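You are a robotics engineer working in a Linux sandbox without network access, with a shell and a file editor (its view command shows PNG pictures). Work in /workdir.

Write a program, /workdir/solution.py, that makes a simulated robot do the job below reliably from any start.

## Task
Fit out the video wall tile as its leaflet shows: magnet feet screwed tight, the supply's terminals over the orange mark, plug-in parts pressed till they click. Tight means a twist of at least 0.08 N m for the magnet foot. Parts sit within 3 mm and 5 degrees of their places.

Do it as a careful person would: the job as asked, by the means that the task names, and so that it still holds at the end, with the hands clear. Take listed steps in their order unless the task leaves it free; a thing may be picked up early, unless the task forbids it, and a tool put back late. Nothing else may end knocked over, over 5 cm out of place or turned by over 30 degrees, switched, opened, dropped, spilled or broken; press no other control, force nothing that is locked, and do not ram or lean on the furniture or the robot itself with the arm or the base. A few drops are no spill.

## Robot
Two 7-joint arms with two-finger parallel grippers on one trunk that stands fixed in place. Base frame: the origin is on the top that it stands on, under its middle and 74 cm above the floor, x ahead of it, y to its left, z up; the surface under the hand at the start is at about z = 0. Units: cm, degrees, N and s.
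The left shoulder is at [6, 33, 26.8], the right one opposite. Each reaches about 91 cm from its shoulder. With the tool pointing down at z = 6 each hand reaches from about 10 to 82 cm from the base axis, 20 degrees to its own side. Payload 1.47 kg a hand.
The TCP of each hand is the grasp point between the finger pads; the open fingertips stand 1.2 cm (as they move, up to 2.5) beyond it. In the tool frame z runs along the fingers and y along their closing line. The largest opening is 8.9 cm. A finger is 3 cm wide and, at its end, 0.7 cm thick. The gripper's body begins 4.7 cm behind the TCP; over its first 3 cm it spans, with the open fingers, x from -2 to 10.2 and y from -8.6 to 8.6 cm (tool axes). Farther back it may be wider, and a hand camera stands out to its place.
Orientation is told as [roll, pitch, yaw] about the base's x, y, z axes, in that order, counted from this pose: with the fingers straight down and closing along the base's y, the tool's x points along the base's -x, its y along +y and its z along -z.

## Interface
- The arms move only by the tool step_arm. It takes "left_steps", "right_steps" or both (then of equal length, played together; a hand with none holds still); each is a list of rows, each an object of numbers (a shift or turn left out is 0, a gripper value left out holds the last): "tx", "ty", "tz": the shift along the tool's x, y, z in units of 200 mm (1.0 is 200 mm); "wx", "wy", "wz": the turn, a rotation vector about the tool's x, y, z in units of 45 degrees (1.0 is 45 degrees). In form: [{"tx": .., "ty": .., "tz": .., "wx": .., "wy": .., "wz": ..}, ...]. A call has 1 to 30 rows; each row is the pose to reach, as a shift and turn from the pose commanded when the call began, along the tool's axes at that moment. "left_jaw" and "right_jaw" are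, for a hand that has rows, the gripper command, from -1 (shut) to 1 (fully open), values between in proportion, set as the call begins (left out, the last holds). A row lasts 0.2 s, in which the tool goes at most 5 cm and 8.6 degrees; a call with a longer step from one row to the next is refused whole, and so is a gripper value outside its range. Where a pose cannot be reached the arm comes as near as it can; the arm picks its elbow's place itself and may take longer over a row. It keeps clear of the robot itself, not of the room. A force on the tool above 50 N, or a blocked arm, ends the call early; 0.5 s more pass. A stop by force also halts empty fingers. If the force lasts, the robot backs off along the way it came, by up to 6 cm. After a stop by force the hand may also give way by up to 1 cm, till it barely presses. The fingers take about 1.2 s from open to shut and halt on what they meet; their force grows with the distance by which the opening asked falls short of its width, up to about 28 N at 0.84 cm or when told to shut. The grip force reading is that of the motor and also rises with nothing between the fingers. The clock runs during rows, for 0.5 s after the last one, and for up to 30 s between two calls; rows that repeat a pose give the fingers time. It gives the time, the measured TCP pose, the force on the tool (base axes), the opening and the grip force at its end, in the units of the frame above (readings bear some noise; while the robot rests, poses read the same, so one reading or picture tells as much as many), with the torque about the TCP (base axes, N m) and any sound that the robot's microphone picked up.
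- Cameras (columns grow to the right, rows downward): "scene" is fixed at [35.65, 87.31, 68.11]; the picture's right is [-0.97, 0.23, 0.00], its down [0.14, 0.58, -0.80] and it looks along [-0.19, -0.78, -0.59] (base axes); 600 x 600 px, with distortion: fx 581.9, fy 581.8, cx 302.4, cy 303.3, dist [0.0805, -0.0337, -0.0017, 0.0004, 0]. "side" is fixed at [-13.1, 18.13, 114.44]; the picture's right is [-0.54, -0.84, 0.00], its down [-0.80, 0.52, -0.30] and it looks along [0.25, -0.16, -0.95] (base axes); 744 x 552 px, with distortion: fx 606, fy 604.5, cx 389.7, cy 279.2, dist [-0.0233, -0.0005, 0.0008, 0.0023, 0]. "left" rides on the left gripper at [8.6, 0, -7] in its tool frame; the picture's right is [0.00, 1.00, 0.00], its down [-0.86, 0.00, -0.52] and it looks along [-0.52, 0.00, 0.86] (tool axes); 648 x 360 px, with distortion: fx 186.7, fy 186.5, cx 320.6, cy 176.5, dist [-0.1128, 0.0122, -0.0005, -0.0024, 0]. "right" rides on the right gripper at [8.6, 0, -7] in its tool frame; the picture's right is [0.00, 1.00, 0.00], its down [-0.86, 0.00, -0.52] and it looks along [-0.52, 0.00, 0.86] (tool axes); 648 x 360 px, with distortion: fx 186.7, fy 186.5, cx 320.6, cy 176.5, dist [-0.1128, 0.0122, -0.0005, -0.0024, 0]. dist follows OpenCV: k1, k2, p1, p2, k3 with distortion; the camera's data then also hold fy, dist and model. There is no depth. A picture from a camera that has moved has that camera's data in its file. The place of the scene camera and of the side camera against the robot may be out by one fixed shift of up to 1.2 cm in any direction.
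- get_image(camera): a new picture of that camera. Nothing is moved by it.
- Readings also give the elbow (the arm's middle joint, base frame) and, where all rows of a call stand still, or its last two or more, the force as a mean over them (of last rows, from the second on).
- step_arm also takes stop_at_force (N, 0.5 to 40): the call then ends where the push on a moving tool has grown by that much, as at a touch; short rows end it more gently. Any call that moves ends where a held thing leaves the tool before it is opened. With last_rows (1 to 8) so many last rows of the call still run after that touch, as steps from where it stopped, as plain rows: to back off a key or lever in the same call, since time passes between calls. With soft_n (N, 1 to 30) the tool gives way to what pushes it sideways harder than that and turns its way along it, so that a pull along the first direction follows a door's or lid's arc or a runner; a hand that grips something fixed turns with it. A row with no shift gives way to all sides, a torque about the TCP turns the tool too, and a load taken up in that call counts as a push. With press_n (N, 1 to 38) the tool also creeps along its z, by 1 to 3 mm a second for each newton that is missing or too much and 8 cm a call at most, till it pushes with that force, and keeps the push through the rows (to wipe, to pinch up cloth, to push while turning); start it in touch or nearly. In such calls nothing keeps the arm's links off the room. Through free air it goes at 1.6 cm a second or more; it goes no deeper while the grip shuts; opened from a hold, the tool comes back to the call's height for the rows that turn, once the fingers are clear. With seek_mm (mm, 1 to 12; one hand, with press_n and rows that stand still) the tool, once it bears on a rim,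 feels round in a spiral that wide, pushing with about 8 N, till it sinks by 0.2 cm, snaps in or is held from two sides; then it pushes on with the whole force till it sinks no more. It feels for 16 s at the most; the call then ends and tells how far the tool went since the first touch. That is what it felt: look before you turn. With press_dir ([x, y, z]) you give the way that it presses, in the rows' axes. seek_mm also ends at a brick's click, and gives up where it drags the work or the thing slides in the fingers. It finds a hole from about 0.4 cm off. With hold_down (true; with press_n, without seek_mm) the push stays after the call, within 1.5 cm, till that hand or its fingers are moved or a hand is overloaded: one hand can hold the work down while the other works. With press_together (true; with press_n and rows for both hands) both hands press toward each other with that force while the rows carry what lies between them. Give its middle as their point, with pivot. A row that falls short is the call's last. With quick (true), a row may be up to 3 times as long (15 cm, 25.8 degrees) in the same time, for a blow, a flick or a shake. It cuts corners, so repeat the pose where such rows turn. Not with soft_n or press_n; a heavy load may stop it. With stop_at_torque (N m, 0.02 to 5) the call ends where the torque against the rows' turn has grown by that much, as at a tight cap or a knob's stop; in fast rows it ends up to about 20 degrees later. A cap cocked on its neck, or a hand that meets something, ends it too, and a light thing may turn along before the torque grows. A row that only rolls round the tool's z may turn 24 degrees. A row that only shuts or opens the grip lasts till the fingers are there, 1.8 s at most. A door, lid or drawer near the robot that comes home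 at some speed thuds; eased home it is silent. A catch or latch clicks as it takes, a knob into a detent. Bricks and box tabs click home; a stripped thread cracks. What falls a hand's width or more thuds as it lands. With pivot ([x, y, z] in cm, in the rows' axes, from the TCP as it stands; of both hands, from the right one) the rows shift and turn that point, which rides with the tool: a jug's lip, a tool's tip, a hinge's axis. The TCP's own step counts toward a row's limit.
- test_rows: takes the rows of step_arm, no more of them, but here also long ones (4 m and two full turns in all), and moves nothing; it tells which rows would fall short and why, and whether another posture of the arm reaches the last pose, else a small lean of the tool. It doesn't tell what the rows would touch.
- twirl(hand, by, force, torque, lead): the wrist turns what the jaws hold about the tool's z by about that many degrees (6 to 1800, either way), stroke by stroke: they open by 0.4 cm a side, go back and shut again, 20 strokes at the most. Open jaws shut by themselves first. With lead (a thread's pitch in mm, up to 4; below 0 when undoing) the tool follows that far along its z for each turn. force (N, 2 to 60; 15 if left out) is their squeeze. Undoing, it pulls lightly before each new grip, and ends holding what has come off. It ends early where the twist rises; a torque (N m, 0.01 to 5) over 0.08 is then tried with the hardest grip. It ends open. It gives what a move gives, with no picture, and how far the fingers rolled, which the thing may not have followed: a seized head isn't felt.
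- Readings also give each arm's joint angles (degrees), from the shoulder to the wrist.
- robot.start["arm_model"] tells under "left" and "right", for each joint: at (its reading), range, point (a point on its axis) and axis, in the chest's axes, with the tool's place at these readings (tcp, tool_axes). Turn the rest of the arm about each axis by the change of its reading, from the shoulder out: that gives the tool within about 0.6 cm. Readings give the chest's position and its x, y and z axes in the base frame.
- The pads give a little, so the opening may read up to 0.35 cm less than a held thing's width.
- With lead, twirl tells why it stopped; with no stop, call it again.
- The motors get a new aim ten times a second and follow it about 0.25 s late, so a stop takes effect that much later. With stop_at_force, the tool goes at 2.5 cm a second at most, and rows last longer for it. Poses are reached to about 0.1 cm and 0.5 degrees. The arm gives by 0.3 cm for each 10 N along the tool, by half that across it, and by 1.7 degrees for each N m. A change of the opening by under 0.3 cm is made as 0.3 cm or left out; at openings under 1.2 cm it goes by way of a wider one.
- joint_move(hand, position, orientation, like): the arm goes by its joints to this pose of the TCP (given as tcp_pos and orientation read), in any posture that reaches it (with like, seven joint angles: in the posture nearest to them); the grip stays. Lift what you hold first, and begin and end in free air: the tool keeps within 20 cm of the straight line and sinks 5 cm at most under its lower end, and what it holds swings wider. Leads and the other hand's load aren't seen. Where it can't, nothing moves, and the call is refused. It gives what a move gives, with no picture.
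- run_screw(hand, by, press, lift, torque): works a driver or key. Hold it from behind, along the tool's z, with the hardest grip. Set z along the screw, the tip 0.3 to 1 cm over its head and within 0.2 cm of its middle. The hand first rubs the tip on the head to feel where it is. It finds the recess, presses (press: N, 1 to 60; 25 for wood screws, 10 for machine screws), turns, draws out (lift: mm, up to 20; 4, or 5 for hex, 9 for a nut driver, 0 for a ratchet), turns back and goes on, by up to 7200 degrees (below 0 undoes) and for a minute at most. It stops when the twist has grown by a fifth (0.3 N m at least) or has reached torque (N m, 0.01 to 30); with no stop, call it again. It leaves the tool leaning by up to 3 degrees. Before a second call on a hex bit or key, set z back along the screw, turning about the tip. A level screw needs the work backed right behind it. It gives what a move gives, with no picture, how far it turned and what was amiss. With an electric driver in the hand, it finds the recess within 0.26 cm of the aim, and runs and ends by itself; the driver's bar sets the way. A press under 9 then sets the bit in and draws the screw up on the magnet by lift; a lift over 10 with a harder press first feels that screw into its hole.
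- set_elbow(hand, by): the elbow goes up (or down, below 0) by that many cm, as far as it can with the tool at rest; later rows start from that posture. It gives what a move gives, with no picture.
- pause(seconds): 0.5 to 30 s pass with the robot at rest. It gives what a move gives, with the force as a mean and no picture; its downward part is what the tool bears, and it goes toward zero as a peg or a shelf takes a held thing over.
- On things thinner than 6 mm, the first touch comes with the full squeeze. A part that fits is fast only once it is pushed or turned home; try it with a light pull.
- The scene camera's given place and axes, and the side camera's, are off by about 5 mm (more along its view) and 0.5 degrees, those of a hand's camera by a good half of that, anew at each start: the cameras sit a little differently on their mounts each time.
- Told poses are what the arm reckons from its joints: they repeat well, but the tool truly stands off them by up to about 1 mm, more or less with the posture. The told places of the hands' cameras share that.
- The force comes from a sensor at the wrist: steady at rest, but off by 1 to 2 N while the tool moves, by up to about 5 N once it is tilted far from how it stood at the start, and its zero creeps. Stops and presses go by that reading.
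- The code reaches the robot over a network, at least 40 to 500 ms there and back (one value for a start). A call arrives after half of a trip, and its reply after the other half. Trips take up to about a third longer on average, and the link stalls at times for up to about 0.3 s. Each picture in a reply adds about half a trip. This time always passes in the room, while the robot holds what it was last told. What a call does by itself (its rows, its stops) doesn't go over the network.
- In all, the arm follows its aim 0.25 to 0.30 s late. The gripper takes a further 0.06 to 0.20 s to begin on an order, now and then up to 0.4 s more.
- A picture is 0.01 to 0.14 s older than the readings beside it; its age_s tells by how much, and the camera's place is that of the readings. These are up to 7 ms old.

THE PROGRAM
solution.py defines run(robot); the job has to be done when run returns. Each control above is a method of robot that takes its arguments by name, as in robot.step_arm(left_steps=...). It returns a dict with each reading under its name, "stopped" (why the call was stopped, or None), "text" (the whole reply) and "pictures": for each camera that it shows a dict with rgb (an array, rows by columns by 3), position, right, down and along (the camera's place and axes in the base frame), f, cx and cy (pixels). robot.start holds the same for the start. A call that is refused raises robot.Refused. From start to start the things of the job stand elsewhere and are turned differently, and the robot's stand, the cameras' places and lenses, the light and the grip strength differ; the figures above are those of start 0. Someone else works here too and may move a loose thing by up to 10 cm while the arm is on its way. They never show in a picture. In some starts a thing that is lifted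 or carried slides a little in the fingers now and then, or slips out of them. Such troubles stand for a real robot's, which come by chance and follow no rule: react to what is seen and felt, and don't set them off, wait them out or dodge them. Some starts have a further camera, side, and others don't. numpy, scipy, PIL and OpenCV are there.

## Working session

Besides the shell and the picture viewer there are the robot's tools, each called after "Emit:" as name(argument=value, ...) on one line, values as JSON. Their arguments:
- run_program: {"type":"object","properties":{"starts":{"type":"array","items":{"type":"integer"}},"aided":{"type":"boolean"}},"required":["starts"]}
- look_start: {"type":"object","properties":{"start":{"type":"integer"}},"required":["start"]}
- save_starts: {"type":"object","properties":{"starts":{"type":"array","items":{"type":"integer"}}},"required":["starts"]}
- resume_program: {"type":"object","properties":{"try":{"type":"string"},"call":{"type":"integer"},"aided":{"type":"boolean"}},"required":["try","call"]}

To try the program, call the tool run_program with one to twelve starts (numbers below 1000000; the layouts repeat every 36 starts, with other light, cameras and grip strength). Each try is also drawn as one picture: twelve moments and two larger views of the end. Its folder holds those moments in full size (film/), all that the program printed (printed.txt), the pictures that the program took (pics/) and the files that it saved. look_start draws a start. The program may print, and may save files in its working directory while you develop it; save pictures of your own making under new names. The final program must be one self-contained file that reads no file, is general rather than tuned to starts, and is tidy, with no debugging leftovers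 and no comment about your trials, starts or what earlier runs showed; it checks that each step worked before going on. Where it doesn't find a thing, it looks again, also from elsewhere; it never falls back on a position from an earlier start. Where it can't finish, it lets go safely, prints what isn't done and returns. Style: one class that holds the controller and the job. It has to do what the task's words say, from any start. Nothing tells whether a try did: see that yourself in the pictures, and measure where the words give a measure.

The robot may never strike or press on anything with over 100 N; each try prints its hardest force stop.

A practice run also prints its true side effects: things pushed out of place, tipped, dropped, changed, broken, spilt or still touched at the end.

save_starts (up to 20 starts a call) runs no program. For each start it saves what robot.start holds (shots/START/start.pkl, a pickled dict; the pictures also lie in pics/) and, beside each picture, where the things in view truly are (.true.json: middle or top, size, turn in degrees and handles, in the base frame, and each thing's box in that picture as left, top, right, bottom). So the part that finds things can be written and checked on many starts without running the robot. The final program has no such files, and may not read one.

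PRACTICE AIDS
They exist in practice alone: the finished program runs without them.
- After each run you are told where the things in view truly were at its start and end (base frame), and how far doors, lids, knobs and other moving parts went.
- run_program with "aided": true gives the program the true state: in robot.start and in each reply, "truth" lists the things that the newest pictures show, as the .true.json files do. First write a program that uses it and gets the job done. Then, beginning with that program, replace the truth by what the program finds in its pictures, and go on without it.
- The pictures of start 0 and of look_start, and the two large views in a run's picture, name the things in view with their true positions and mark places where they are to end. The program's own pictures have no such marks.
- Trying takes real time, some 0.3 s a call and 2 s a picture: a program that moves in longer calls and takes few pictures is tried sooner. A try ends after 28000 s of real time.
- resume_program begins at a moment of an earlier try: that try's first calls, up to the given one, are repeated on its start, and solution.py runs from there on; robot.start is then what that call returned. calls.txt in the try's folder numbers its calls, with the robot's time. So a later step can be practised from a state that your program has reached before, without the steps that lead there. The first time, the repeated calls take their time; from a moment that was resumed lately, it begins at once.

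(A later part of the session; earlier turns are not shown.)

```bash
cd /workdir && ls && wc -l src/*.py && cat src/a_head.py src/c_things.py src/e_class.py
```

```text
base.py
build.py
caps.py
core.py
crop.py
dev.py
dl.sh
e1.py
e2.py
e3.py
e4.py
ed.py
exp_common.py
fake.py
job.py
job2.py
job3.py
kin.py
lay.py
lg.sh
ll.sh
mon.sh
mon.txt
mont.py
ov.py
p1.py
p2.py
pics
plotlay.py
rect.py
reh.txt
runs
sb.sh
shots
show.py
solution.py
src
src_bak1
src_bak2
src_bak3
src_bak4
st.py
start0
t1.py
t10.py
t11.py
t12.py
t13.py
t14.py
t15.py
t16.py
t17.py
t18.py
t19.py
t2.py
t20.py
t21.py
t22.py
t3.py
t30.py
t31.py
t32.py
t33.py
t34.py
t4.py
t40.py
t41.py
t42.py
t43.py
t44.py
t45.py
t46.py
t5.py
t6.py
t7.py
t8.py
t9.py
tab.py
tilefit.py
tr.py
v
vt.py
world.py
   137 src/a_head.py
   314 src/b_vision.py
   174 src/c_things.py
    26 src/e_class.py
   334 src/f_motion.py
    94 src/g_look.py
   176 src/h_find.py
   148 src/i_plan.py
   133 src/j_hand.py
   204 src/k_fit.py
   147 src/l_job.py
  1887 total
"""Fits out the video wall tile in the order of its leaflet.

Units are cm, degrees and N. Poses are 4 x 4 matrices in the robot's base frame.
"""
import itertools
from types import SimpleNamespace as Record

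import cv2
import numpy as np
from scipy import ndimage
from scipy.sparse import csgraph
from scipy.spatial.transform import Rotation

HANDS = ("right", "left")
OTHER = {"left": "right", "right": "left"}
OPEN = 8.88
DOWN = np.diag([-1.0, 1.0, -1.0])
# How much wider than a part the jaws open, as far as there is room.
PLAY = (1.5, 0.9, 0.36)

# Capsules of the right arm at zero joint angles, from its shoulder: link, two ends, radius.
LINKS = (
    (0, (0, 0, -26.5), (0, 0, -12), 6.1), (1, (0, 0, -8), (0, 0, 0), 4.8), (1, (0, 3, 0), (0, 5, 0), 4.8),
    (2, (0, 9, 0), (0, 9, 9), 4.6), (2, (0, 5, 11), (0, 0, 11), 4.6), (2, (0, 0, 15), (0, 0, 19), 4.6),
    (3, (2, 0, 23), (5.2, 0, 29.3), 4.5), (4, (5.2, -5, 29.3), (5.2, -9, 29.3), 4.5),
    (4, (2.5, -9, 33), (-2.5, -8, 39), 4.2), (4, (-2.5, -3, 39), (-2.5, 0, 40), 4.2),
    (5, (-2.5, 0, 44), (-2.5, 0, 49), 4.1), (5, (-2.5, -3, 53), (-2.5, -6.5, 59), 2.8),
    (5, (-2.5, -5, 63.5), (-2.5, 1.5, 63.5), 4.0), (6, (-6, 1, 63.5), (-10.1, 0, 63), 4.0),
    (6, (-10.1, 0, 66.5), (-10.1, 0, 70.5), 4.0))
# The robot itself keeps this far from the arms' feet and shoulders.
BERTH = 1.4
# Spheres of the gripper's body and camera in the tool frame.
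HAND_BODY = np.array(
    [(0, y, -7.2, 2.7) for y in (-2.8, 0, 2.8)] + [(0, y, z, 3.7) for y in (-1.8, 1.8) for z in (-11, -14)]
    + [(-4, 0, -10.8, 2.5), (9.2, 0, -8.2, 2.1), (6.6, 0, -10.8, 1.2), (0, 4.6, -17, 1.6), (0, -4.6, -17, 1.6)])
# Spheres of the trunk, and of the plugs at the feet of the arms.
TRUNK = np.array([(0, 0, 2, 5.2), (0, 0, 6, 4.6), (5.2, 1.2, 9.5, 3), (5.2, -1.2, 9.5, 3), (-6, 0, 9, 4.2)]
                 + [(-0.19 * z + 2, 0, z, 2.8) for z in range(12, 92, 4)] + [(-2, y, 2, 3.6) for y in (-34, 32)])


def rot(axis, degrees):
    """Rotation matrix about 'x', 'y', 'z' or a vector."""
    vector = np.eye(3)["xyz".index(axis)] if isinstance(axis, str) else unit(axis)
    return Rotation.from_rotvec(vector * np.radians(degrees)).as_matrix()


def unit(vector):
    vector = np.asarray(vector, float)
    return vector / np.maximum(np.linalg.norm(vector, axis=-1, keepdims=True), 1e-12)


def pose(place=(0, 0, 0), turn=None):
    matrix = np.eye(4)
    matrix[:3, 3] = place
    if turn is not None:
        matrix[:3, :3] = turn
    return matrix


def flat(x, y, z, yaw):
    return pose((x, y, z), rot("z", yaw))


def axes(x, z):
    """Rotation matrix with the given x and z axes."""
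    return np.column_stack([unit(x), np.cross(unit(z), unit(x)), unit(z)])


def inv(matrix):
    return pose(-matrix[:3, 3] @ matrix[:3, :3], matrix[:3, :3].T)


def carry(matrix, points):
    return np.asarray(points, float) @ matrix[:3, :3].T + matrix[:3, 3]


def twist(step):
    """Pose from a shift and a rotation vector in radians."""
    return pose(step[:3], Rotation.from_rotvec(step[3:]).as_matrix())


def gap(first, second):
    """Distance and angle between two poses."""
    cosine = (np.trace(first[:3, :3].T @ second[:3, :3]) - 1) / 2
    return np.linalg.norm(first[:3, 3] - second[:3, 3]), np.degrees(np.arccos(np.clip(cosine, -1, 1)))


def heading(vector):
    return np.degrees(np.arctan2(vector[1], vector[0]))


def orientation(tool):
    """Roll, pitch and yaw of a tool pose as the robot counts them."""
    turn = tool[:3, :3] @ DOWN
    yaw = heading(turn[:, 0])
    rest = rot("z", -yaw) @ turn
    return [float(angle) for angle in (heading(rest[1, 1:] * (1, -1)), heading(rest[::2, 0] * (1, -1)), yaw)]


def tip_depth(width):
    """How far the fingertips stand beyond the TCP at an opening."""
    return 2.54 - 0.0235 * (width - 1.5) ** 2


def finger_spheres(width):
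    tip, inner = tip_depth(width), width / 2
    one = [(x, inner + 0.35, tip - 0.3, 0.36) for x in np.linspace(-1.2, 1.2, 6)]
    one += [(x, inner + 0.62, tip - z, 0.68) for x in (-0.95, 0, 0.95) for z in (1.35, 2.3, 3.3)]
    one += [(x, inner + 0.8, tip - 4.7, 0.95) for x in (-0.6, 0.6)]
    one += [(0, inner + 2.4, tip - 5.8, 1.2), (0, min(inner + 4.2, 7.6), tip - 7.4, 1.2)]
    return np.vstack([one, np.array(one) * (1, -1, 1, 1)])


def block(frame, low, high):
    """An obstacle: the box between two corners of a frame."""
    low, high = np.array(low, float), np.array(high, float)
    return inv(frame @ pose((low + high) / 2)), np.abs(high - low) / 2


def box_distances(points, blocks):
    """Signed distance of each point to the nearest block."""
    flat_points = points.reshape(-1, 3)
    nearest = np.full(len(flat_points), 99.0)
    for to_box, half in blocks:
        beyond = np.abs(carry(to_box, flat_points)) - half
        inside = np.minimum(np.maximum(np.maximum(beyond[:, 0], beyond[:, 1]), beyond[:, 2]), 0)
        np.maximum(beyond, 0, out=beyond)
        np.minimum(nearest, np.sqrt(np.einsum("ij,ij->i", beyond, beyond)) + inside, out=nearest)
    return nearest.reshape(points.shape[:-1])


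def sphere_gaps(centres, radii, others, other_radii):
    """Smallest gap between two sets of spheres, for each of n postures."""
    square = ((centres ** 2).sum(-1)[..., None] + (others ** 2).sum(-1)[..., None, :]
              - 2 * centres @ np.swapaxes(others, -1, -2))
    return (np.sqrt(np.maximum(square, 0)) - radii[:, None] - other_radii).min(axis=(-1, -2))



# ---------------------------------------------------------------------- the things of the job

def resting(body, turn=np.eye(3), period=360):
    """A way to rest on level ground, and how that looks from above. The look repeats after period degrees."""
    corners = body.corners @ turn.T
    low, high = corners.min(0), corners.max(0)
    place = pose((*-(turn @ body.core.mean(0))[:2], -low[2]), turn)
    length = np.linalg.norm((high - low)[:2])
    scale = int(np.clip(round(18 / length), 2, 4))
    return Record(body=body, pose=place, period=period, scale=scale, height=0.8 * (high - low)[2], kind=None,
                  picture=top_view(body, place, scale, 0.6), yaws=np.arange(0, period or 1, 10 if length > 9 else 15 if length > 4 else 30))


def grasps(use, width, tips, along=(0, 0, -1), closing=(0, 1, 0), cost=0.0):
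    """Tool poses in a part's frame, with the camera to either side.

    The fingertips stand at one of the points tips, and the fingers point along a direction. use says what the
    grasp is good for: to fit the part, to give it to the other hand, or only to move it.
    """
    turn = axes(np.cross(closing, along), along)
    return [Record(use=use, width=width, cost=cost + 0.5 * ((rank + 1) // 2) ** 2,
                   pose=pose(tip, turn @ rot("z", flip)) @ pose((0, 0, -tip_depth(width))))
            for rank, tip in enumerate(np.reshape(tips, (-1, 3))) for flip in (0, 180)]


def awkward(grasp):
    """Other forms of a grasp for tight places: with an end of the fingertips, and leaning about that end."""
    to_tips = pose((0, 0, tip_depth(grasp.width)))
    return [Record(use="move", width=grasp.width, cost=grasp.cost + extra,
                   pose=grasp.pose @ to_tips @ pose((-overlap * side, 0, 0)) @ pose(turn=rot("y", side * lean))
                   @ pose((1.5 * side, 0, 0)) @ inv(to_tips))
            for overlap, extra, leans in ((0.45, 0.5, (0, 12, 23, 34, 45)), (0.2, 4, (0, 12)))
            for side in (-1, 1) for lean in leans]


def kind(name, rests, seats=(), holds=(), rim=0.8, joint="plugged", fallen=()):
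    """A kind of thing. The first rest is the one in which it is fitted; fallen ones are looked for after a fall.

    Seats are in the tile's frame and lie rim below the top of their sockets.
    """
    body, period = rests[0].body, rests[0].period
    low, high = body.corners.min(0), body.corners.max(0)
    half = (high - low) / 2
    radius = max(half[2], 0.9)
    spread = [np.linspace(-1, 1, int(np.ceil(side / radius))) * max(side - 0.7 * radius, 0) for side in half[:2]]
    made = Record(name=name, rests=rests, fallen=list(fallen), body=body, rim=rim, joint=joint,
                  seats=[flat(*seat) for seat in seats],
                  grasps=list(holds) + [other for grasp in holds if grasp.use == "move" for other in awkward(grasp)],
                  turns=np.array([flat(0, 0, 0, yaw) for yaw in range(0, 360, period or 15)]),
                  balls=np.array([(x, y, half[2], 1.2 * radius) for x, y in itertools.product(*spread)]))
    for rest in rests + made.fallen:
        rest.kind = made
    return made


# Where a hand waits before it comes down, empty and with a part, and before it closes in on a part in the other hand.
HOVER, LOW_HOVER = pose((0, 0, -6)), pose((0, 0, -3.5))
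STAND_OFF = (pose((-4, 0, -6)), pose((0.5, 0, -2.5)))
# Spots round the tile, in its frame, from which the whole table is seen.
SPOTS = ((3, -7), (3, 7), (21, 36), (-2, 36), (-25, 36), (-25, 12), (-25, -12), (-25, -36), (-2, -36), (21, -36))
MOUNT = pose((8.6, 0, -7), axes((0, 1, 0), (-0.5175, 0, 0.8557)))
OPEN_PADS = shape(slab("black", 1.45, 0.375, -2.95, 1.06, both(0, 4.845)),
                  slab(None, 1.55, 0.4, -3.2, 0.5, both(0, 5.5)), slab(None, 1.7, 3.2, -7, -2.5, both(0, 7.7)))

# The tile's frame lies on the table under its middle; x runs from the power sockets to the pins' sockets.
TILE = shape(
    slab("grey", 12.2, 12.2, 0, 2.4),
    slab("grey", 1, 1, 2.4, 3.4, mirrored(10.1, 10.1)), drum("black", 0.21, 3.4, 3.41, mirrored(10.1, 10.1)),
    slab("yellow", 0.92, 0.92, 2.4, 3.4, both(10.6, 5.2)), drum("black", 0.32, 3.4, 3.41, both(10.6, 5.2)),
    slab("grey", 1, 1, 2.4, 3.4, both(7, 4.4)), slab("black", 0.51, 0.51, 3.4, 3.41, both(6.97, 4.39)),
    slab("white", 2.12, 5.24, 2.98, 2.99, (1.4, 0)), slab("black", 1.61, 0.2, 2.99, 3, both(1.4, 4)),
    slab("grey", 1.8, 0.9, 2.4, 3.4, both(0, 10.15)), slab("black", 1.25, 0.51, 3.4, 3.41, both(0, 10.15)),
    slab("grey", 2.45, 0.2, 2.4, 3.6, both(1.4, 5.8)), slab("grey", 2.6, 0.15, 2.4, 3.4, both(-5.2, 7.25)),
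    slab("grey", 0.15, 1.85, 2.4, 3.4, both(-2.8, 5.35) + both(-7.6, 5.35)),
    slab("orange", 1.93, 0.63, 2.4, 2.43, (-5.2, -6.1)), slab("blue", 1.52, 1.52, 2.4, 3.4, (-10.2, 4.6)),
    slab("white", 1.52, 1.52, 3.39, 3.4, (-10.2, -4.6)), drum("dark", 0.91, 3.4, 3.41, (-10.2, -4.6)),
    slab(None, 0.2, 12.5, 0, 3, mirrored(12.3, 0)), slab(None, 12.5, 0.2, 0, 3, mirrored(0, 12.3)),
    slab(None, 13.3, 13.3, 0, 0.8), spacing=0.4)
TILE_REST = resting(TILE)
FIXTURE = shape(slab("silver", 13.3, 13.3, 0, 0.8), slab("grey", 0.2, 12.5, 0, 3, mirrored(12.3, 0)),
                slab("grey", 12.5, 0.2, 0, 3, mirrored(0, 12.3)), slab("silver", 0.45, 1.95, 0, 2.8, mirrored(13, 10.5)),
                slab("silver", 1.95, 0.45, 0, 2.8, mirrored(10.5, 13)), spacing=9)
# The leaflet leans away from the tile; its frame lies in the middle of its lower edge, with z up along its face.
LEAFLET = shape(slab("white", 0.15, 21, 0, 30.5, (0.15, 0)), spacing=1.0)
LEAFLET_STAND = shape(slab("silver", 9.6, 21, 0, 0.2, (9.7, 0)), spacing=9)
LEAFLET_LEAN = pose((0, 0, 0.1), rot("y", 30))
HOLDERS = (
    kind("magnet holder", [resting(shape(
        slab("white", 4.87, 8.08, 0, 1.3), drum("dark", 0.3, 1.3, 1.31, mirrored(2.7, 5.57) + mirrored(2.7, 0))), period=180)]),
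    kind("lock holder", [resting(shape(
        slab("white", 5.85, 6.85, 0, 1.3), slab("grey", 1.25, 0.5, 1.3, 1.31, both(-2.58, 3.28)),
        slab("grey", 0.5, 0.5, 1.3, 1.31, both(3.56, 4.4))))]))

# A part's frame lies under its middle as it is fitted, with x along its length.
SIDE, OVER = rot("x", 90), rot("x", 180)
X, Y, Z = np.eye(3)
FOOT = shape(drum("grey", 0.2, 0, 0.7), drum("silver", 0.98, 0.7, 0.71), drum("steel", 0.98, 0.71, 2.28),
             drum("silver", 0.98, 2.28, 2.29), drum("dark", 0.68, 2.29, 2.3))
LYING_FOOT = shape(drum("dark", 0.2, 0, 0.7), drum("dark", 0.98, 0.7, 0.71), drum("silver", 0.98, 0.71, 2.29),
                   drum("black", 0.68, 2.29, 2.3))
BOARD = shape(slab("green", 5.4, 2.3, 0.6, 0.8), slab("dark", 3.3, 1.74, 0.8, 1.3),
              slab("black", 2.44, 0.17, 1.3, 1.31, both(0, 1.19)), slab("silver", 0.7, 1.74, 0.8, 1.7, mirrored(4.55, 0)),
              slab("gold", 0.15, 1.5, 0, 0.6, mirrored(4, 0)))
CARD = shape(slab("blue", 3.4, 1.8, 0.52, 0.7), slab("silver", 1.55, 1.5, 0.7, 1.53),
             slab("dark", 0.53, 0.66, 0.7, 0.8, mirrored(2.48, 0)), slab("gold", 2.3, 0.12, 0, 0.52, both(0, 1.19)))
COVER = shape(slab("yellow", 6.45, 2.9, 0, 3))
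SUPPLY = shape(slab("steel", 7.02, 2.22, 0, 2.39), slab("white", 7.02, 2.22, 2.39, 2.4),
               slab("orange", 0.66, 1.98, 2.4, 2.9, (6.14, 0)))
INLET, OUTLET = (shape(drum(colour, 0.85, 0, 0.8), drum(colour, 1.3, 0.8, 2.78), drum("dark", 0.9, 2.78, 2.79),
                       drum(colour, 0.5, 2.79, 2.8)) for colour in ("blue", "white"))
LOCK = shape(slab("red", 2.65, 0.8, 0.8, 2.08), slab("silver", 1.22, 0.48, 0, 0.8))
PIN = shape(drum("gold", 0.27, 0, 0.8), drum("gold", 0.62, 0.8, 2.1), drum("gold", 0.62, 2.1, 2.9, taper=0.42))
HANDLE = shape(slab("orange", 5.05, 0.7, 2.85, 4.17), slab("orange", 0.62, 0.68, 0.8, 2.85, mirrored(4.43, 0)),
               slab("silver", 0.48, 0.48, 0, 0.8, mirrored(4.4, 0)))


def along_length(height, *offsets):
    return [(x, 0, height) for x in dict.fromkeys([0] + [side * offset for offset in offsets for side in (1, -1)])]


def from_above(width, height, slide=0.0, *ends):
    """The grasps of an upright part: in its middle or a little to either side, and to move it, at its ends too."""
    return grasps("fit", width, along_length(height, slide)) + grasps("move", width, along_length(height, *ends))


def from_below(width, height, x=0.0, closing=Y):
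    """The grasps of a part that lies upside down; they leave its top to the other hand."""
    return grasps("give", width, along_length(height, x)[-2:], Z, closing)


def plug(name, body, y):
    return kind(name, [resting(body, period=0)], [(-10.2, y, 2.6, 0)],
                from_above(2.6, 1.2) + from_below(1.7, 0.65) + grasps("give", 1.7, (0, -0.8, -0.85), -Y, X)
                + grasps("move", 2.6, (0, -0.9, 1.8), -Y, X), fallen=[resting(body, SIDE), resting(body, OVER, 0)])


# The parts in the leaflet's order.
PARTS = (
    kind("magnet foot", [resting(FOOT, period=0), resting(LYING_FOOT, SIDE)],
         [(*place, 2.7, 0) for place in mirrored(10.1, 10.1)],
         from_above(1.96, 1.1) + grasps("fit", 1.96, (0, 0, 1.45), cost=1.5) + from_below(0.4, 0.58) + grasps("give", 1.96, (0, -0.7, -0.35), -Y, X)
         + grasps("move", 1.96, (0, -0.7, 1.5), -Y, X) + grasps("move", 2.3, (0, -0.7, 1.15), -Y, Z)
         + grasps("move", 1.96, (0, 0, 1.9), Z), 0.7, "screwed",
         [resting(FOOT, OVER, 0), resting(FOOT, rot("x", 42))]),
    kind("hub board", [resting(BOARD, period=180)], [(1.4, 0, 2.47, 90)],
         from_above(4.6, 0.25, 1.5, 3.8) + grasps("move", 3.48, along_length(0.95, 4.55)[1:]) + from_below(4.6, 1.3, 3.6), 0.52, fallen=[resting(BOARD, OVER, 180)]),
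    kind("receiving card", [resting(CARD, period=180)], [(1.4, 0, 3.25, 90)],
         from_above(3.0, 0.82) + grasps("move", 6.8, (0, 0, 0.2), -Z, X) + from_below(6.8, 1.2, closing=X)
         + grasps("move", 3.6, (0, 0, 1.2), Z), 0.53, fallen=[resting(CARD, OVER, 180)]),
    kind("hub cover", [resting(COVER, period=180)], [(1.4, 0, 2.4, 90)],
         from_above(5.8, 1.3, 1.5, 3.8) + from_below(5.8, 1.7, 3.8)
         + grasps("give", 3.0, [(x, 0, 1.5) for x in (-5.2, 5.2)], -Y, Z), 1.2, "laid",
         [resting(COVER, OVER, 180), resting(COVER, SIDE, 180)]),
    kind("power supply", [resting(SUPPLY)], [(-5.2, 0, 2.4, -90)],
         from_above(4.4, 1.2, 1.2, 3, 4.6) + from_below(4.4, 1.7, 3.5)
         + [grasp for side in (-Y, Y) for grasp in grasps("give", 2.4, [(x, 0, 1.2) for x in (-3.5, 3.5)], side, Z)],
         1.0, "laid", [resting(SUPPLY, turn) for turn in (OVER, SIDE, SIDE.T)]),
    plug("power inlet", INLET, 4.6),
    plug("power outlet", OUTLET, -4.6),
    kind("side lock", [resting(LOCK, period=180), resting(LOCK, SIDE)], [(0, side * 10.15, 2.6, 0) for side in (-1, 1)],
         from_above(1.6, 1.0) + from_below(5.3, 1.7, closing=X)
         + grasps("give", 5.3, [(0, -0.55, 0.5), (0, -0.55, 1.4)], -Y, X) + grasps("move", 5.3, (0, -0.55, 1.4), -Y, X)
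         + grasps("move", 2.08, (0, -0.55, 1.04), -Y, Z) + grasps("move", 1.6, (0, 0, 1.7), Z),
         fallen=[resting(LOCK, OVER, 180)]),
    kind("locating pin", [resting(PIN, period=0), resting(PIN, SIDE)], [(10.6, side * 5.2, 2.6, 0) for side in (-1, 1)],
         from_above(1.24, 1.0) + grasps("give", 0.54, (0, -0.42, -0.87), -Y, X)
         + grasps("move", 1.24, (0, -0.42, 1.45), -Y, X) + grasps("move", 2.9, (0, -0.42, 1.45), -Y, Z)),
    kind("carrying handle", [resting(HANDLE, period=180), resting(HANDLE, SIDE)], [(6.97, 0, 2.6, 90)],
         from_above(1.4, 2.7) + from_below(1.36, 2.4, 4.43)
         + grasps("give", 1.24, [(x, -0.48, 1.1) for x in (-4.43, 4.43)], -Y, X)
         + grasps("move", 1.32, [(x, -0.48, 3.51) for x in (0, -2, 2)], -Y, Z)
         + grasps("move", 1.24, [(x, -0.48, 1.1) for x in (-4.43, 4.43)], -Y, X), fallen=[resting(HANDLE, OVER, 180)]))


class Setback(Exception):
    """A step did not work."""


class TileFitter:
    """Finds the tile and its parts with the hand cameras and fits them one after the other."""

    def __init__(self, robot):
        self.robot = robot
        self.state = robot.start
        self.random = np.random.default_rng(0)
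        self.arms = {hand: self.read_arm(hand) for hand in HANDS}
        self.homes = {hand: self.home_postures(hand) for hand in HANDS}
        self.cameras = {hand: self.read_camera(hand) for hand in HANDS}
        self.held = dict.fromkeys(HANDS)
        self.failed = {hand: [] for hand in HANDS}
        self.tile = self.leaflet = None
        self.holders, self.loose, self.fitted, self.album = [], [], [], []
        self.upset, self.phantoms, self.slipped_at, self.setbacks, self.searches = [], [], None, 0, 0
        self.sounds, self.unloaded = "", np.zeros(3)

    def log(self, *words):
        print(f"[{self.state['time']:.0f} s]", *words)
```

```bash
cd /workdir && cat src/f_motion.py src/g_look.py
```

```text
    # ------------------------------------------------------------------ kinematics

    def read_arm(self, hand):
        """The arm's joint axes and spheres, turned back to zero joint angles."""
        model = self.state["arm_model"][hand]
        frame = pose(self.state["chest position"], np.array(self.state["chest axes"]).T)
        directions, points = [], []
        for axis, point, angle in zip(model["axis"], model["point"], model["at"]):
            directions.append(frame[:3, :3] @ unit(axis))
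            points.append(carry(frame, point))
            frame = frame @ pose(point) @ pose(turn=rot(axis, -angle)) @ pose(-np.array(point))
        tool = frame @ pose(model["tcp"], Rotation.from_matrix(np.array(model["tool_axes"]).T).as_matrix())
        mirror = np.array([1, 1 if hand == "right" else -1, 1])
        balls = np.array([(*(points[0] + centre * mirror), radius, link) for link, first, last, radius in LINKS
                          for centre in np.linspace(first, last, 2 + int(np.linalg.norm(np.subtract(first, last)) / 6))])
        cross = np.array([np.cross(np.eye(3), axis) for axis in directions])
        return Record(axes=np.array(directions), points=np.array(points), tool=tool, cross=cross,
                      limits=np.array(model["range"]), balls=balls[:, :4], links=balls[:, 4].astype(int))

    def link_frames(self, hand, joints):
        arm = self.arms[hand]
        angles = np.radians(np.atleast_2d(joints))[..., None, None]
        steps = np.zeros(angles.shape[:2] + (4, 4))
        steps[..., :3, :3] = np.eye(3) + np.sin(angles) * arm.cross + (1 - np.cos(angles)) * (arm.cross @ arm.cross)
        steps[..., :3, 3] = arm.points - (steps[..., :3, :3] @ arm.points[..., None])[..., 0]
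        steps[..., 3, 3] = 1
        frames = np.tile(np.eye(4), (len(steps), 8, 1, 1))
        for joint in range(7):
            frames[:, joint + 1] = frames[:, joint] @ steps[:, joint]
        return frames

    def forward(self, hand, joints):
        return self.link_frames(hand, joints)[:, 7] @ self.arms[hand].tool

    def inverse(self, hand, goals, joints, swivel=1.0):
        """Joint angles for tool poses, from seeds; also tells which were reached within the joints' ranges."""
        arm = self.arms[hand]
        goals = np.broadcast_to(goals, (len(joints), 4, 4))
        joints, missed = np.array(joints, float), np.ones(len(joints))
        mobility = np.array([1, 1, swivel, 1, 1, 1, 1])
        busy = np.arange(len(joints))
        for _ in range(30):
            frames = self.link_frames(hand, joints[busy])
            tool = frames[:, 7] @ arm.tool
            turn = goals[busy, :3, :3] @ tool[:, :3, :3].transpose(0, 2, 1)
            error = np.c_[(goals[busy, :3, 3] - tool[:, :3, 3]) / 30, Rotation.from_matrix(turn).as_rotvec()]
            missed[busy] = np.linalg.norm(error, axis=1)
            direction = (frames[:, :7, :3, :3] @ arm.axes[..., None])[..., 0]
            point = (frames[:, :7, :3, :3] @ arm.points[..., None])[..., 0] + frames[:, :7, :3, 3]
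            lever = np.cross(direction, tool[:, None, :3, 3] - point) / 30
            jacobian = np.concatenate([lever, direction], 2) * mobility[:, None]
            error *= np.minimum(1, 0.6 / np.maximum(missed[busy], 1e-9))[:, None]
            square = jacobian.transpose(0, 2, 1) @ jacobian + 0.002 * np.eye(6)
            joints[busy] += np.degrees((jacobian @ np.linalg.solve(square, error[..., None]))[..., 0]) * mobility
            joints[busy, :6] = np.clip(joints[busy, :6], arm.limits[:6, 0] + 4, arm.limits[:6, 1] - 4)
            busy = busy[missed[busy] > 1e-3]
            if not len(busy):
                break
        joints[:, 6] = (joints[:, 6] + 180) % 360 - 180
        return joints, (missed < 3e-3) & (np.abs(joints[:, 6]) < arm.limits[6, 1] - 12)

    def postures(self, hand, goals):
        """Elbow-up joint angles for tool poses, and which are in reach. Near the arm's own foot the wrist flips over."""
        arm, goals = self.arms[hand], np.reshape(goals, (-1, 4, 4))
        sense = np.sign(arm.axes[0, 2])

        def solve(seeds, targets):
            rolled = self.forward(hand, seeds)[:, :3, :3].transpose(0, 2, 1) @ targets[:, :3, :3]
            seeds[:, 6] = sense * heading((rolled[:, 0, 0] + rolled[:, 1, 1], rolled[:, 1, 0] - rolled[:, 0, 1]))
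            found, reached = self.inverse(hand, targets, seeds, 0.12)
            return found, np.where(reached, self.strain(found), np.inf)

        wrist = goals[:, :3, 3] - 24.7 * goals[:, :3, 2] - arm.points[0]
        bearing, reach, still = sense * heading(wrist.T), np.hypot(wrist[:, 0], wrist[:, 1]), np.zeros(len(goals))
        joints, strain = solve(np.c_[bearing, np.interp(reach, (20, 70), (-45, 50)), still,
                                     np.interp(reach, (20, 70), (165, 60)), still, still + 65, still], goals)
        for swivel in (50, 70, 92):
            near = np.flatnonzero((reach < 26) & (strain > 2))
            if len(near):
                seeds = np.tile([1.1 * swivel, -20, -swivel, 158, 145, -33, 0], (len(near), 1))
                seeds[:, 0] += bearing[near]
                flipped, other = solve(seeds, goals[near])
                better = other < strain[near]
                joints[near[better]], strain[near[better]] = flipped[better], other[better]
        return joints, np.isfinite(strain)

    def home_postures(self, hand):
        """Where an arm waits: high and out to its own side, or turned to the back to leave all the room."""
        arm = self.arms[hand]
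        homes = self.postures(hand, [pose(arm.points[0] + (reach, 0, 12), rot("z", 180) @ DOWN) for reach in (34, 42)])[0]
        homes[:, 0] = np.sign(arm.axes[0, 2] * arm.points[0, 1]) * np.array([60, 157])
        return homes

    def strain(self, joints):
        """How awkward postures are: near a joint's end, stretched out, or with a straight or flipped wrist."""
        joints = np.abs(np.atleast_2d(joints))
        return (np.maximum(joints[:, 6] - 125, 0) / 35 + np.maximum(joints[:, 3] - 160, 0) / 10
                + np.maximum(55 - joints[:, 3], 0) / 20 + np.maximum(30 - joints[:, 5], 0) / 15
                + joints[:, 2] / 90 + np.clip(joints[:, 4] - 90, 0, 40) / 40 + np.maximum(joints[:, 4] - 150, 0) / 15)

    def failures_near(self, hand, joints):
        """For each posture, how often a step has failed in one like it."""
        return sum(np.abs(joints - failed).max(-1) < 9 for failed in self.failed[hand])

    # ------------------------------------------------------------------ clearance

    def hand_spheres(self, hand, width=None):
        """Spheres in the tool frame of the gripper at an opening, or else of it as it is and of what it holds."""
        balls = [finger_spheres(self.width(hand) if width is None else width), HAND_BODY + (0, 0, 0, 0.4)]
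        part = self.held[hand] if width is None else None
        if part is not None:
            own = part.kind.balls
            balls.append(np.c_[carry(part.in_hand, own[:, :3]), own[:, 3]])
        return np.vstack(balls)

    def arm_spheres(self, hand, joints, width=None):
        """Centres, radii and link numbers of all spheres of an arm; the hand counts as link 7."""
        arm, own = self.arms[hand], self.hand_spheres(hand, width)
        points = np.vstack([arm.balls[:, :3], carry(arm.tool, own[:, :3])])
        links = np.r_[arm.links, [7] * len(own)]
        frames = self.link_frames(hand, joints)[:, links]
        centres = (frames[..., :3, :3] @ points[..., None])[..., 0] + frames[..., :3, 3]
        return centres, np.r_[arm.balls[:, 3], own[:, 3]], links

    def arm_clearance(self, hand, joints, other, width=None):
        """Gap between an arm and the other one."""
        centres, radii, links = self.arm_spheres(hand, joints, width)
        far, far_radii, far_links = self.arm_spheres(OTHER[hand], other)
        return sphere_gaps(centres[:, links >= 2], radii[links >= 2], far, far_radii + BERTH * (far_links <= 2))

    def robot_clearance(self, hand, joints, width=None, other=None):
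        """Gap between an arm and itself and the other arm (at its present or at given joint angles)."""
        centres, radii, links = self.arm_spheres(hand, joints, width)
        outer, inner = links >= 5, links <= 2
        return np.minimum(
            self.arm_clearance(hand, joints, self.joints(OTHER[hand]) if other is None else other, width),
            sphere_gaps(centres[:, outer], radii[outer], centres[:, inner], radii[inner] + BERTH * (links[inner] == 0)))

    def best_clearance(self, hand, joints, width):
        """Gap between an arm and itself and the other arm once that has made way."""
        return self.robot_clearance(hand, joints, width, self.homes[OTHER[hand]][1])

    def room_clearance(self, hand, joints, blocks, width=None):
        """Gap between an arm and some blocks and the trunk."""
        centres, radii, links = self.arm_spheres(hand, joints, width)
        moving = links >= 3
        return np.minimum((box_distances(centres[:, moving], blocks) - (radii + (links < 7))[moving]).min(axis=1),
                          sphere_gaps(centres[:, links >= 2], radii[links >= 2], TRUNK[:, :3], TRUNK[:, 3]))

    def clearance(self, hand, joints, blocks, width=None, other=None):
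        return np.minimum(self.room_clearance(hand, joints, blocks, width),
                          self.robot_clearance(hand, joints, width, other))

    def room(self):
        """The wall behind the leaflet, the leaflet and the neighbour's work."""
        if self.tile is None:
            return [block(np.eye(4), (42, -200, 0), (200, 200, 27)), block(np.eye(4), (62, -200, 0), (200, 200, 200))]
        return [block(self.tile, (36.3, -200, 0), (200, 200, 200)),
                block(self.leaflet @ LEAFLET_LEAN, (-0.2, -21.3, 0), (1, 21.3, 30.8)),
                block(self.leaflet, (10, -17, 0), (20, 17, 17)), block(self.tile, (-10.9, 45.8, 0), (0, 57, 1.2)),
                block(self.tile, (-8, 49.5, 0), (8.5, 57, 3.5)), block(self.tile, (-25, 57.5, 0), (40, 200, 13)),
                block(self.tile, (14, 57.5, 0), (40, 200, 27))]

    def obstacles(self, table=3.0, tile=5.5):
        """What a travelling arm keeps away from, with the table and the tile taken to be so high."""
        blocks = self.room() + [block(np.eye(4), (-200, -200, -50), (200, 200, table))]
        return blocks + ([] if self.tile is None else [block(self.tile, (-13.5, -13.5, 0), (13.5, 13.5, tile))])

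    # ------------------------------------------------------------------ moving

    def joints(self, hand):
        return np.array(self.state[hand + "_joint angles"], float)

    def tool(self, hand):
        turn = Rotation.from_euler("xyz", self.state[hand + "_orientation"], degrees=True).as_matrix()
        return pose(self.state[hand + "_tcp_pos"], turn @ DOWN)

    def width(self, hand):
        return float(self.state[hand + "_width"])

    def force(self, hand):
        return np.array(self.state[hand + "_wrist_force"], float)

    def call(self, name, **arguments):
        self.state = getattr(self.robot, name)(**arguments)
        self.sounds += str(self.state.get("heard", ""))
        for hand, part in self.held.items():
            if part and (self.width(hand) < 0.6 * part.width - 0.1
                         or f"({hand} hand): the held thing left" in (self.state["stopped"] or "")):
                self.held[hand], self.slipped_at = None, self.tool(hand)[:3, 3]
                self.upset.append(part.kind.name)
                raise Setback("it slipped out of the fingers")
        return self.state

    def rows(self, hand, goal, speed, turn_speed=7.5):
        """Rows of a straight move from the measured pose; speeds are per row."""
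        step = inv(self.tool(hand)) @ goal
        shift, turn = step[:3, 3], Rotation.from_matrix(step[:3, :3]).as_rotvec(degrees=True)
        count = int(np.clip(np.ceil(max(np.linalg.norm(shift) / speed, np.linalg.norm(turn) / turn_speed)), 1, 28))
        values = np.r_[shift / 20, turn / 45]
        return [dict(zip(("tx", "ty", "tz", "wx", "wy", "wz"), map(float, values * row / count)))
                for row in range(1, count + 1)]

    def glide(self, hand, goal, speed=3.0, opening=None, **options):
        """A straight move; tells whether the tool arrived."""
        options[hand + "_steps"] = self.rows(hand, goal, speed)
        if opening is not None:
            options[hand + "_jaw"] = float(np.clip(2 * opening / OPEN - 1, -1, 1))
        stopped = self.call("step_arm", **options)["stopped"]
        distance, angle = gap(self.tool(hand), goal)
        return not stopped and distance < 0.3 and angle < 2

    def can_glide(self, hand, *goals):
        steps = [self.rows(hand, goal, np.inf, np.inf)[-1] for goal in goals]
        return "fall short" not in self.robot.test_rows(**{hand + "_steps": steps})["text"]

    def set_jaws(self, hand, opening):
        self.call("step_arm", **{hand + "_steps": [{}], hand + "_jaw": float(np.clip(2 * opening / OPEN - 1, -1, 1))})

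    def route(self, hand, start, goal, spread):
        """Postures to pass through on straight lines in joint space, or None."""
        blocks = self.obstacles()
        ends = self.clearance(hand, np.array([start, goal]), blocks)

        def clear(first, second):
            line = np.linspace(first, second, 3 + int(np.abs((second - first) * (1, 1, .5, .7, .4, .4, .2)).max() / 2.5))
            line = line[1:-1]
            tools = self.forward(hand, np.vstack([line, start, goal]))
            away = [np.linalg.norm(tools[:-2, :3, 3] - end[:3, 3], axis=1) for end in tools[-2:]]
            need = np.minimum.reduce([np.full(len(line), 2.2), ends[0] - 0.5 + 0.15 * away[0],
                                      ends[1] - 0.5 + 0.15 * away[1]])
            return (all((self.clearance(hand, line[first_row::4], blocks) >= need[first_row::4]).all()
                        for first_row in range(min(4, len(line)))) and (tools[:-2, 2, 2] < 0.3).all())

        if not self.held[hand] and clear(start, goal):
            return [goal]
        seeds = np.linspace(start, goal, 5)
        straight = self.forward(hand, seeds)
        straight[:, :3, 3] = np.linspace(straight[0, :3, 3], straight[-1, :3, 3], 5)
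        lifted, reached = self.inverse(hand, np.vstack([pose((0, 0, up)) @ straight for up in (2, 6, 14)]), np.vstack([seeds] * 3))
        share = self.random.uniform(-0.15, 1.15, (300 * spread, 1))
        extra = start + share * (goal - start) + self.random.normal(size=(len(share), 7)) * (22, 18, 6, 18, 12, 16, 50) * spread
        limits = self.arms[hand].limits
        nodes = np.vstack([lifted[reached], self.homes[hand], np.clip(extra, limits[:, 0] + 12, limits[:, 1] - 8)])
        nodes = nodes[self.clearance(hand, nodes, blocks) > 2.2][:60 * spread]
        nodes = np.vstack([start, goal, nodes])
        length = np.linalg.norm((nodes[:, None] - nodes) * (1, 1, 1, 1, .6, .6, .3), axis=2) + 25
        if self.held[hand]:
            heights = self.forward(hand, (nodes[:, None] + nodes).reshape(-1, 7) / 2)[:, 2, 3].reshape(length.shape)
            length += 15 * np.maximum(np.maximum(heights, heights.diagonal()) - 16, 0)
        checked = set()
        for _ in range(400 * spread):
            cost, before = csgraph.dijkstra(length, indices=0, return_predecessors=True)
            if cost[1] > 1e4:
                break
            path = [1]
            while path[-1]:
                path.append(before[path[-1]])
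            for leg in zip(path[1:], path):
                if leg not in checked and not clear(*nodes[list(leg)]):
                    length[leg] = length[leg[::-1]] = 1e5
                    break
                checked.add(leg)
            else:
                return list(nodes[path[-2::-1]])
        return None

    def low_road(self, hand, path):
        """A path brought down to just over what lies below, so that a part that slips does not fall far."""
        line = path[:1]
        for node in path[1:]:
            length = max(gap(*self.forward(hand, [line[-1], node]))[0] / 6, np.abs(node - line[-1]).max() / 45)
            line += list(np.linspace(line[-1], node, 5 + 4 * int(length))[1:])
        tools, sinking = self.forward(hand, line), np.ones(len(line), bool)
        outlines = [carry(thing.place, thing.body.corners) for thing in self.holders + self.fitted + self.loose]
        blocks = self.obstacles(0, 2.3) + [block(pose((0, 0, -1.1)), points.min(0), points.max(0)) for points in outlines]
        while sinking.any():
            joints, reached = self.inverse(hand, pose((0, 0, -0.5)) @ tools[sinking], np.array(line)[sinking])
            sinking[sinking] = reached & (self.clearance(hand, joints, blocks) > 2)
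            tools[sinking, 2, 3] -= 0.5
        tools[:, 2, 3] = ndimage.maximum_filter(tools[:, 2, 3], 9)
        joints, reached = self.inverse(hand, tools, line)
        safe = self.clearance(hand, joints, blocks) > np.minimum(self.clearance(hand, line, blocks), 2) - 0.5
        return list(joints[::4]) + path[-1:] if (reached & safe).all() else path

    def hop(self, hand, first, second, goal=None):
        """Goes by the joints, in halves where the tool would swing wide.

        A short stretch that the robot refuses is tried as a straight move.
        """
        line, span = self.forward(hand, np.linspace(first, second, 9)), np.abs(second - first).max()
        places, halfway, goal = line[:, :3, 3], (first + second) / 2, line[-1] if goal is None else goal
        swing = np.linalg.norm(places - np.linspace(places[0], places[-1], 9), axis=1).max()
        if swing < 12 and places[:, 2].min() > places[[0, -1], 2].min() - 3:
            try:
                reply = self.call("joint_move", hand=hand, position=goal[:3, 3].tolist(), orientation=orientation(goal),
                                  like=second.tolist())
                return not reply["stopped"] and gap(self.tool(hand), goal)[0] < 1
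            except self.robot.Refused:
                self.note("refused", hand, goal[:3, 3], second, span)
                if span < 20:
                    return self.can_glide(hand, goal) and self.glide(hand, goal, 2)
        return self.hop(hand, first, halfway) and self.hop(hand, halfway, second, goal)

    def travel(self, hand, joints, goal=None):
        """Takes an arm to a posture through free air; tells whether it got there."""
        start = self.joints(hand)
        if self.held[hand] and self.tool(hand)[2, 2] < -0.65:
            start = self.inverse(hand, self.tool(hand) @ LOW_HOVER, [start])[0][0]
        path = self.route(hand, start, joints, 1) or self.route(hand, start, joints, 2)
        if path and self.held[hand]:
            path = self.low_road(hand, [start] + path)
        if path and all(self.hop(hand, self.joints(hand), node, goal if node is path[-1] else None) for node in path):
            return True
        self.note("no travel", hand, bool(path), joints)
        self.failed[hand].append(joints)
        return False

    def waits_at(self, hand):
        """The home posture that an arm is in, if any."""
        return [home for home in self.homes[hand] if np.abs(self.joints(hand) - home).max() < 14]

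    def send_home(self, hand, home):
        return np.abs(self.joints(hand) - home).max() < 14 or self.travel(hand, home)

    def go(self, hand, joints, goal=None, home=None):
        """Travels once the other arm has made way; if that one is shut in, this one makes way first."""
        other = OTHER[hand]
        lower = self.inverse(hand, self.forward(hand, joints) @ inv(HOVER), [joints])[0]
        homes = self.waits_at(other) + list(self.homes[other]) if home is None else [home]
        home = max(homes, key=lambda home: min(self.arm_clearance(hand, np.vstack([joints, lower]), home).min(), 5))
        return ((self.send_home(other, home) or self.send_home(hand, self.homes[hand][0]) and self.send_home(other, home))
                and self.travel(hand, joints, goal))


    # ------------------------------------------------------------------ looking

    def read_camera(self, hand):
        picture = self.robot.get_image(camera=hand)["pictures"][hand]
        optics = dict(focal=np.array([picture["f"], picture["fy"]]), centre=np.array([picture["cx"], picture["cy"]]),
                      lens=picture["dist"], size=np.array(picture["rgb"].shape[1::-1]))
        return Record(optics=optics, mount=MOUNT, gain=np.ones(3), frames=[], table=[])

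    def viewpoint(self, hand, joints, other, tool=None):
        """A hand camera's place and what hides things from it, with the arms in the given postures."""
        tool, width = (self.forward(hand, joints)[0], OPEN) if tool is None else (tool, self.width(hand))
        own, own_radii, links = self.arm_spheres(hand, joints, OPEN)
        far, far_radii, far_links = self.arm_spheres(OTHER[hand], other, OPEN)
        beyond_fingers = (far_links < 7) | (far_radii > 2.2)
        balls = np.vstack([np.c_[own[0], own_radii][links < 6], np.c_[far[0], far_radii][beyond_fingers], TRUNK])
        screens = [(gripper_shape(width), tool),
                   (gripper_shape(self.width(OTHER[hand])), self.forward(OTHER[hand], other)[0])]
        if self.leaflet is not None:
            screens.append((LEAFLET, self.leaflet @ LEAFLET_LEAN))
        return Record(hand=hand, joints=joints, other=other, tool=tool, camera=tool @ self.cameras[hand].mount, screens=screens,
                      balls=balls, **self.cameras[hand].optics)

    def take_picture(self, hand):
        self.call("pause", seconds=0.5)
        return self.robot.get_image(camera=hand)["pictures"][hand]["rgb"]

    def see(self, hand):
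        rgb = cv2.GaussianBlur(np.float32(self.take_picture(hand)), (0, 0), 0.5)
        if self.width(hand) > OPEN - 0.05 and len(self.cameras[hand].frames) < 8:
            self.calibrate(hand, rgb)
        view = self.viewpoint(hand, self.joints(hand), self.joints(OTHER[hand]), self.tool(hand))
        view.rgb, view.tones = rgb, self.develop(hand, rgb)
        return view

    def see_again(self, old):
        """A picture with both arms as they stood for an earlier one, which is developed anew to match it; or None."""
        if not self.go(old.hand, old.joints, old.tool, old.other):
            return None
        self.set_jaws(old.hand, OPEN)
        view = self.see(old.hand)
        old.camera, old.tones = old.tool @ self.cameras[old.hand].mount, self.develop(old.hand, old.rgb)
        return view

    def develop(self, hand, rgb):
        """A picture's tones, exposed so that the table has its usual brightness."""
        rgb = rgb * np.float32(self.cameras[hand].gain)
        some = rgb[10:290:4, 80:570:4].reshape(-1, 3)
        table = some[is_table(tone(some))]
        return tone(rgb * (sum(PALETTE["table"]) / np.percentile(table.sum(1), 60) if len(table) > 400 else 1))

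    def calibrate(self, hand, rgb):
        """Takes a camera's colour balance from the table and its seat on the hand from the open fingers."""
        camera = self.cameras[hand]
        camera.frames.append(rgb)
        middle = rgb[20:190:3, 150:500:3].reshape(-1, 3)
        camera.table += list(middle[is_table(tone(middle))])
        if len(camera.table) > 200:
            camera.gain = PALETTE["table"] / np.median(camera.table, axis=0)
        view = self.viewpoint(hand, self.joints(hand), self.joints(OTHER[hand]), np.eye(4))
        view.camera, view.screens, view.balls = MOUNT, [], np.zeros((0, 4))
        view.tones = tone(np.mean(camera.frames, axis=0) * camera.gain)
        pads, support = align(OPEN_PADS, np.eye(4), [view], (0.3, 0.3, 0.3, 0, 0, 0),
                              reaches=(12, 8, 5, 3, 2, 1.5))
        if support > 0.7:
            camera.mount = inv(pads) @ MOUNT

    def look_at(self, point, distance, hands=HANDS, unlike=()):
        """A picture of a point from as steeply above as can be; with unlike, from another side than those views."""
        point, options = np.array(point, float), []
        back = pose(-carry(MOUNT, distance * unit((0, -0.36, 1))))
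        tools = np.array([pose(point, rot("z", yaw) @ rot("x", roll) @ rot("y", -lean) @ DOWN) @ back
                          for yaw in range(0, 360, 30)
                          for lean, roll in ((-8, 0), (10, 0), (28, 0), (-28, 0), (0, 25), (0, -25))])
        sights = unit((tools @ MOUNT)[:, :3, 3] - point)
        slant = np.degrees(np.arccos(sights[:, 2])) / 15
        for view in unlike:
            apart = np.degrees(np.arccos(np.clip(sights @ unit(view.camera[:3, 3] - point), -1, 1)))
            slant += np.maximum(35 - apart, 0) / 5
        for hand in hands:
            joints, reached = self.postures(hand, tools)
            room = np.minimum(self.room_clearance(hand, joints, self.obstacles(), OPEN),
                              self.best_clearance(hand, joints, OPEN))
            cost = slant + self.strain(joints) + np.abs(joints - self.joints(hand)).max(1) / 150
            cost += 4 * self.failures_near(hand, joints) + np.maximum(3 - room, 0)
            cost += (not self.waits_at(OTHER[hand])) + (self.arm_clearance(hand, joints, self.homes[OTHER[hand]][0]) < 6)
            options += [(cost[index], hand, joints[index]) for index in np.flatnonzero(reached & (room > 1.5))]
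        around = point + [(0, 0, 0), (1.5, 0, 0), (-1.5, 0, 0), (0, 1.5, 0), (0, -1.5, 0)]
        for _, hand, joints in sorted(options, key=lambda option: option[0])[:25]:
            if visible(self.viewpoint(hand, joints, self.homes[OTHER[hand]][1]), around).all() and self.go(hand, joints):
                if self.width(hand) < OPEN - 0.05:
                    self.set_jaws(hand, OPEN)
                return self.see(hand)
        return None
```

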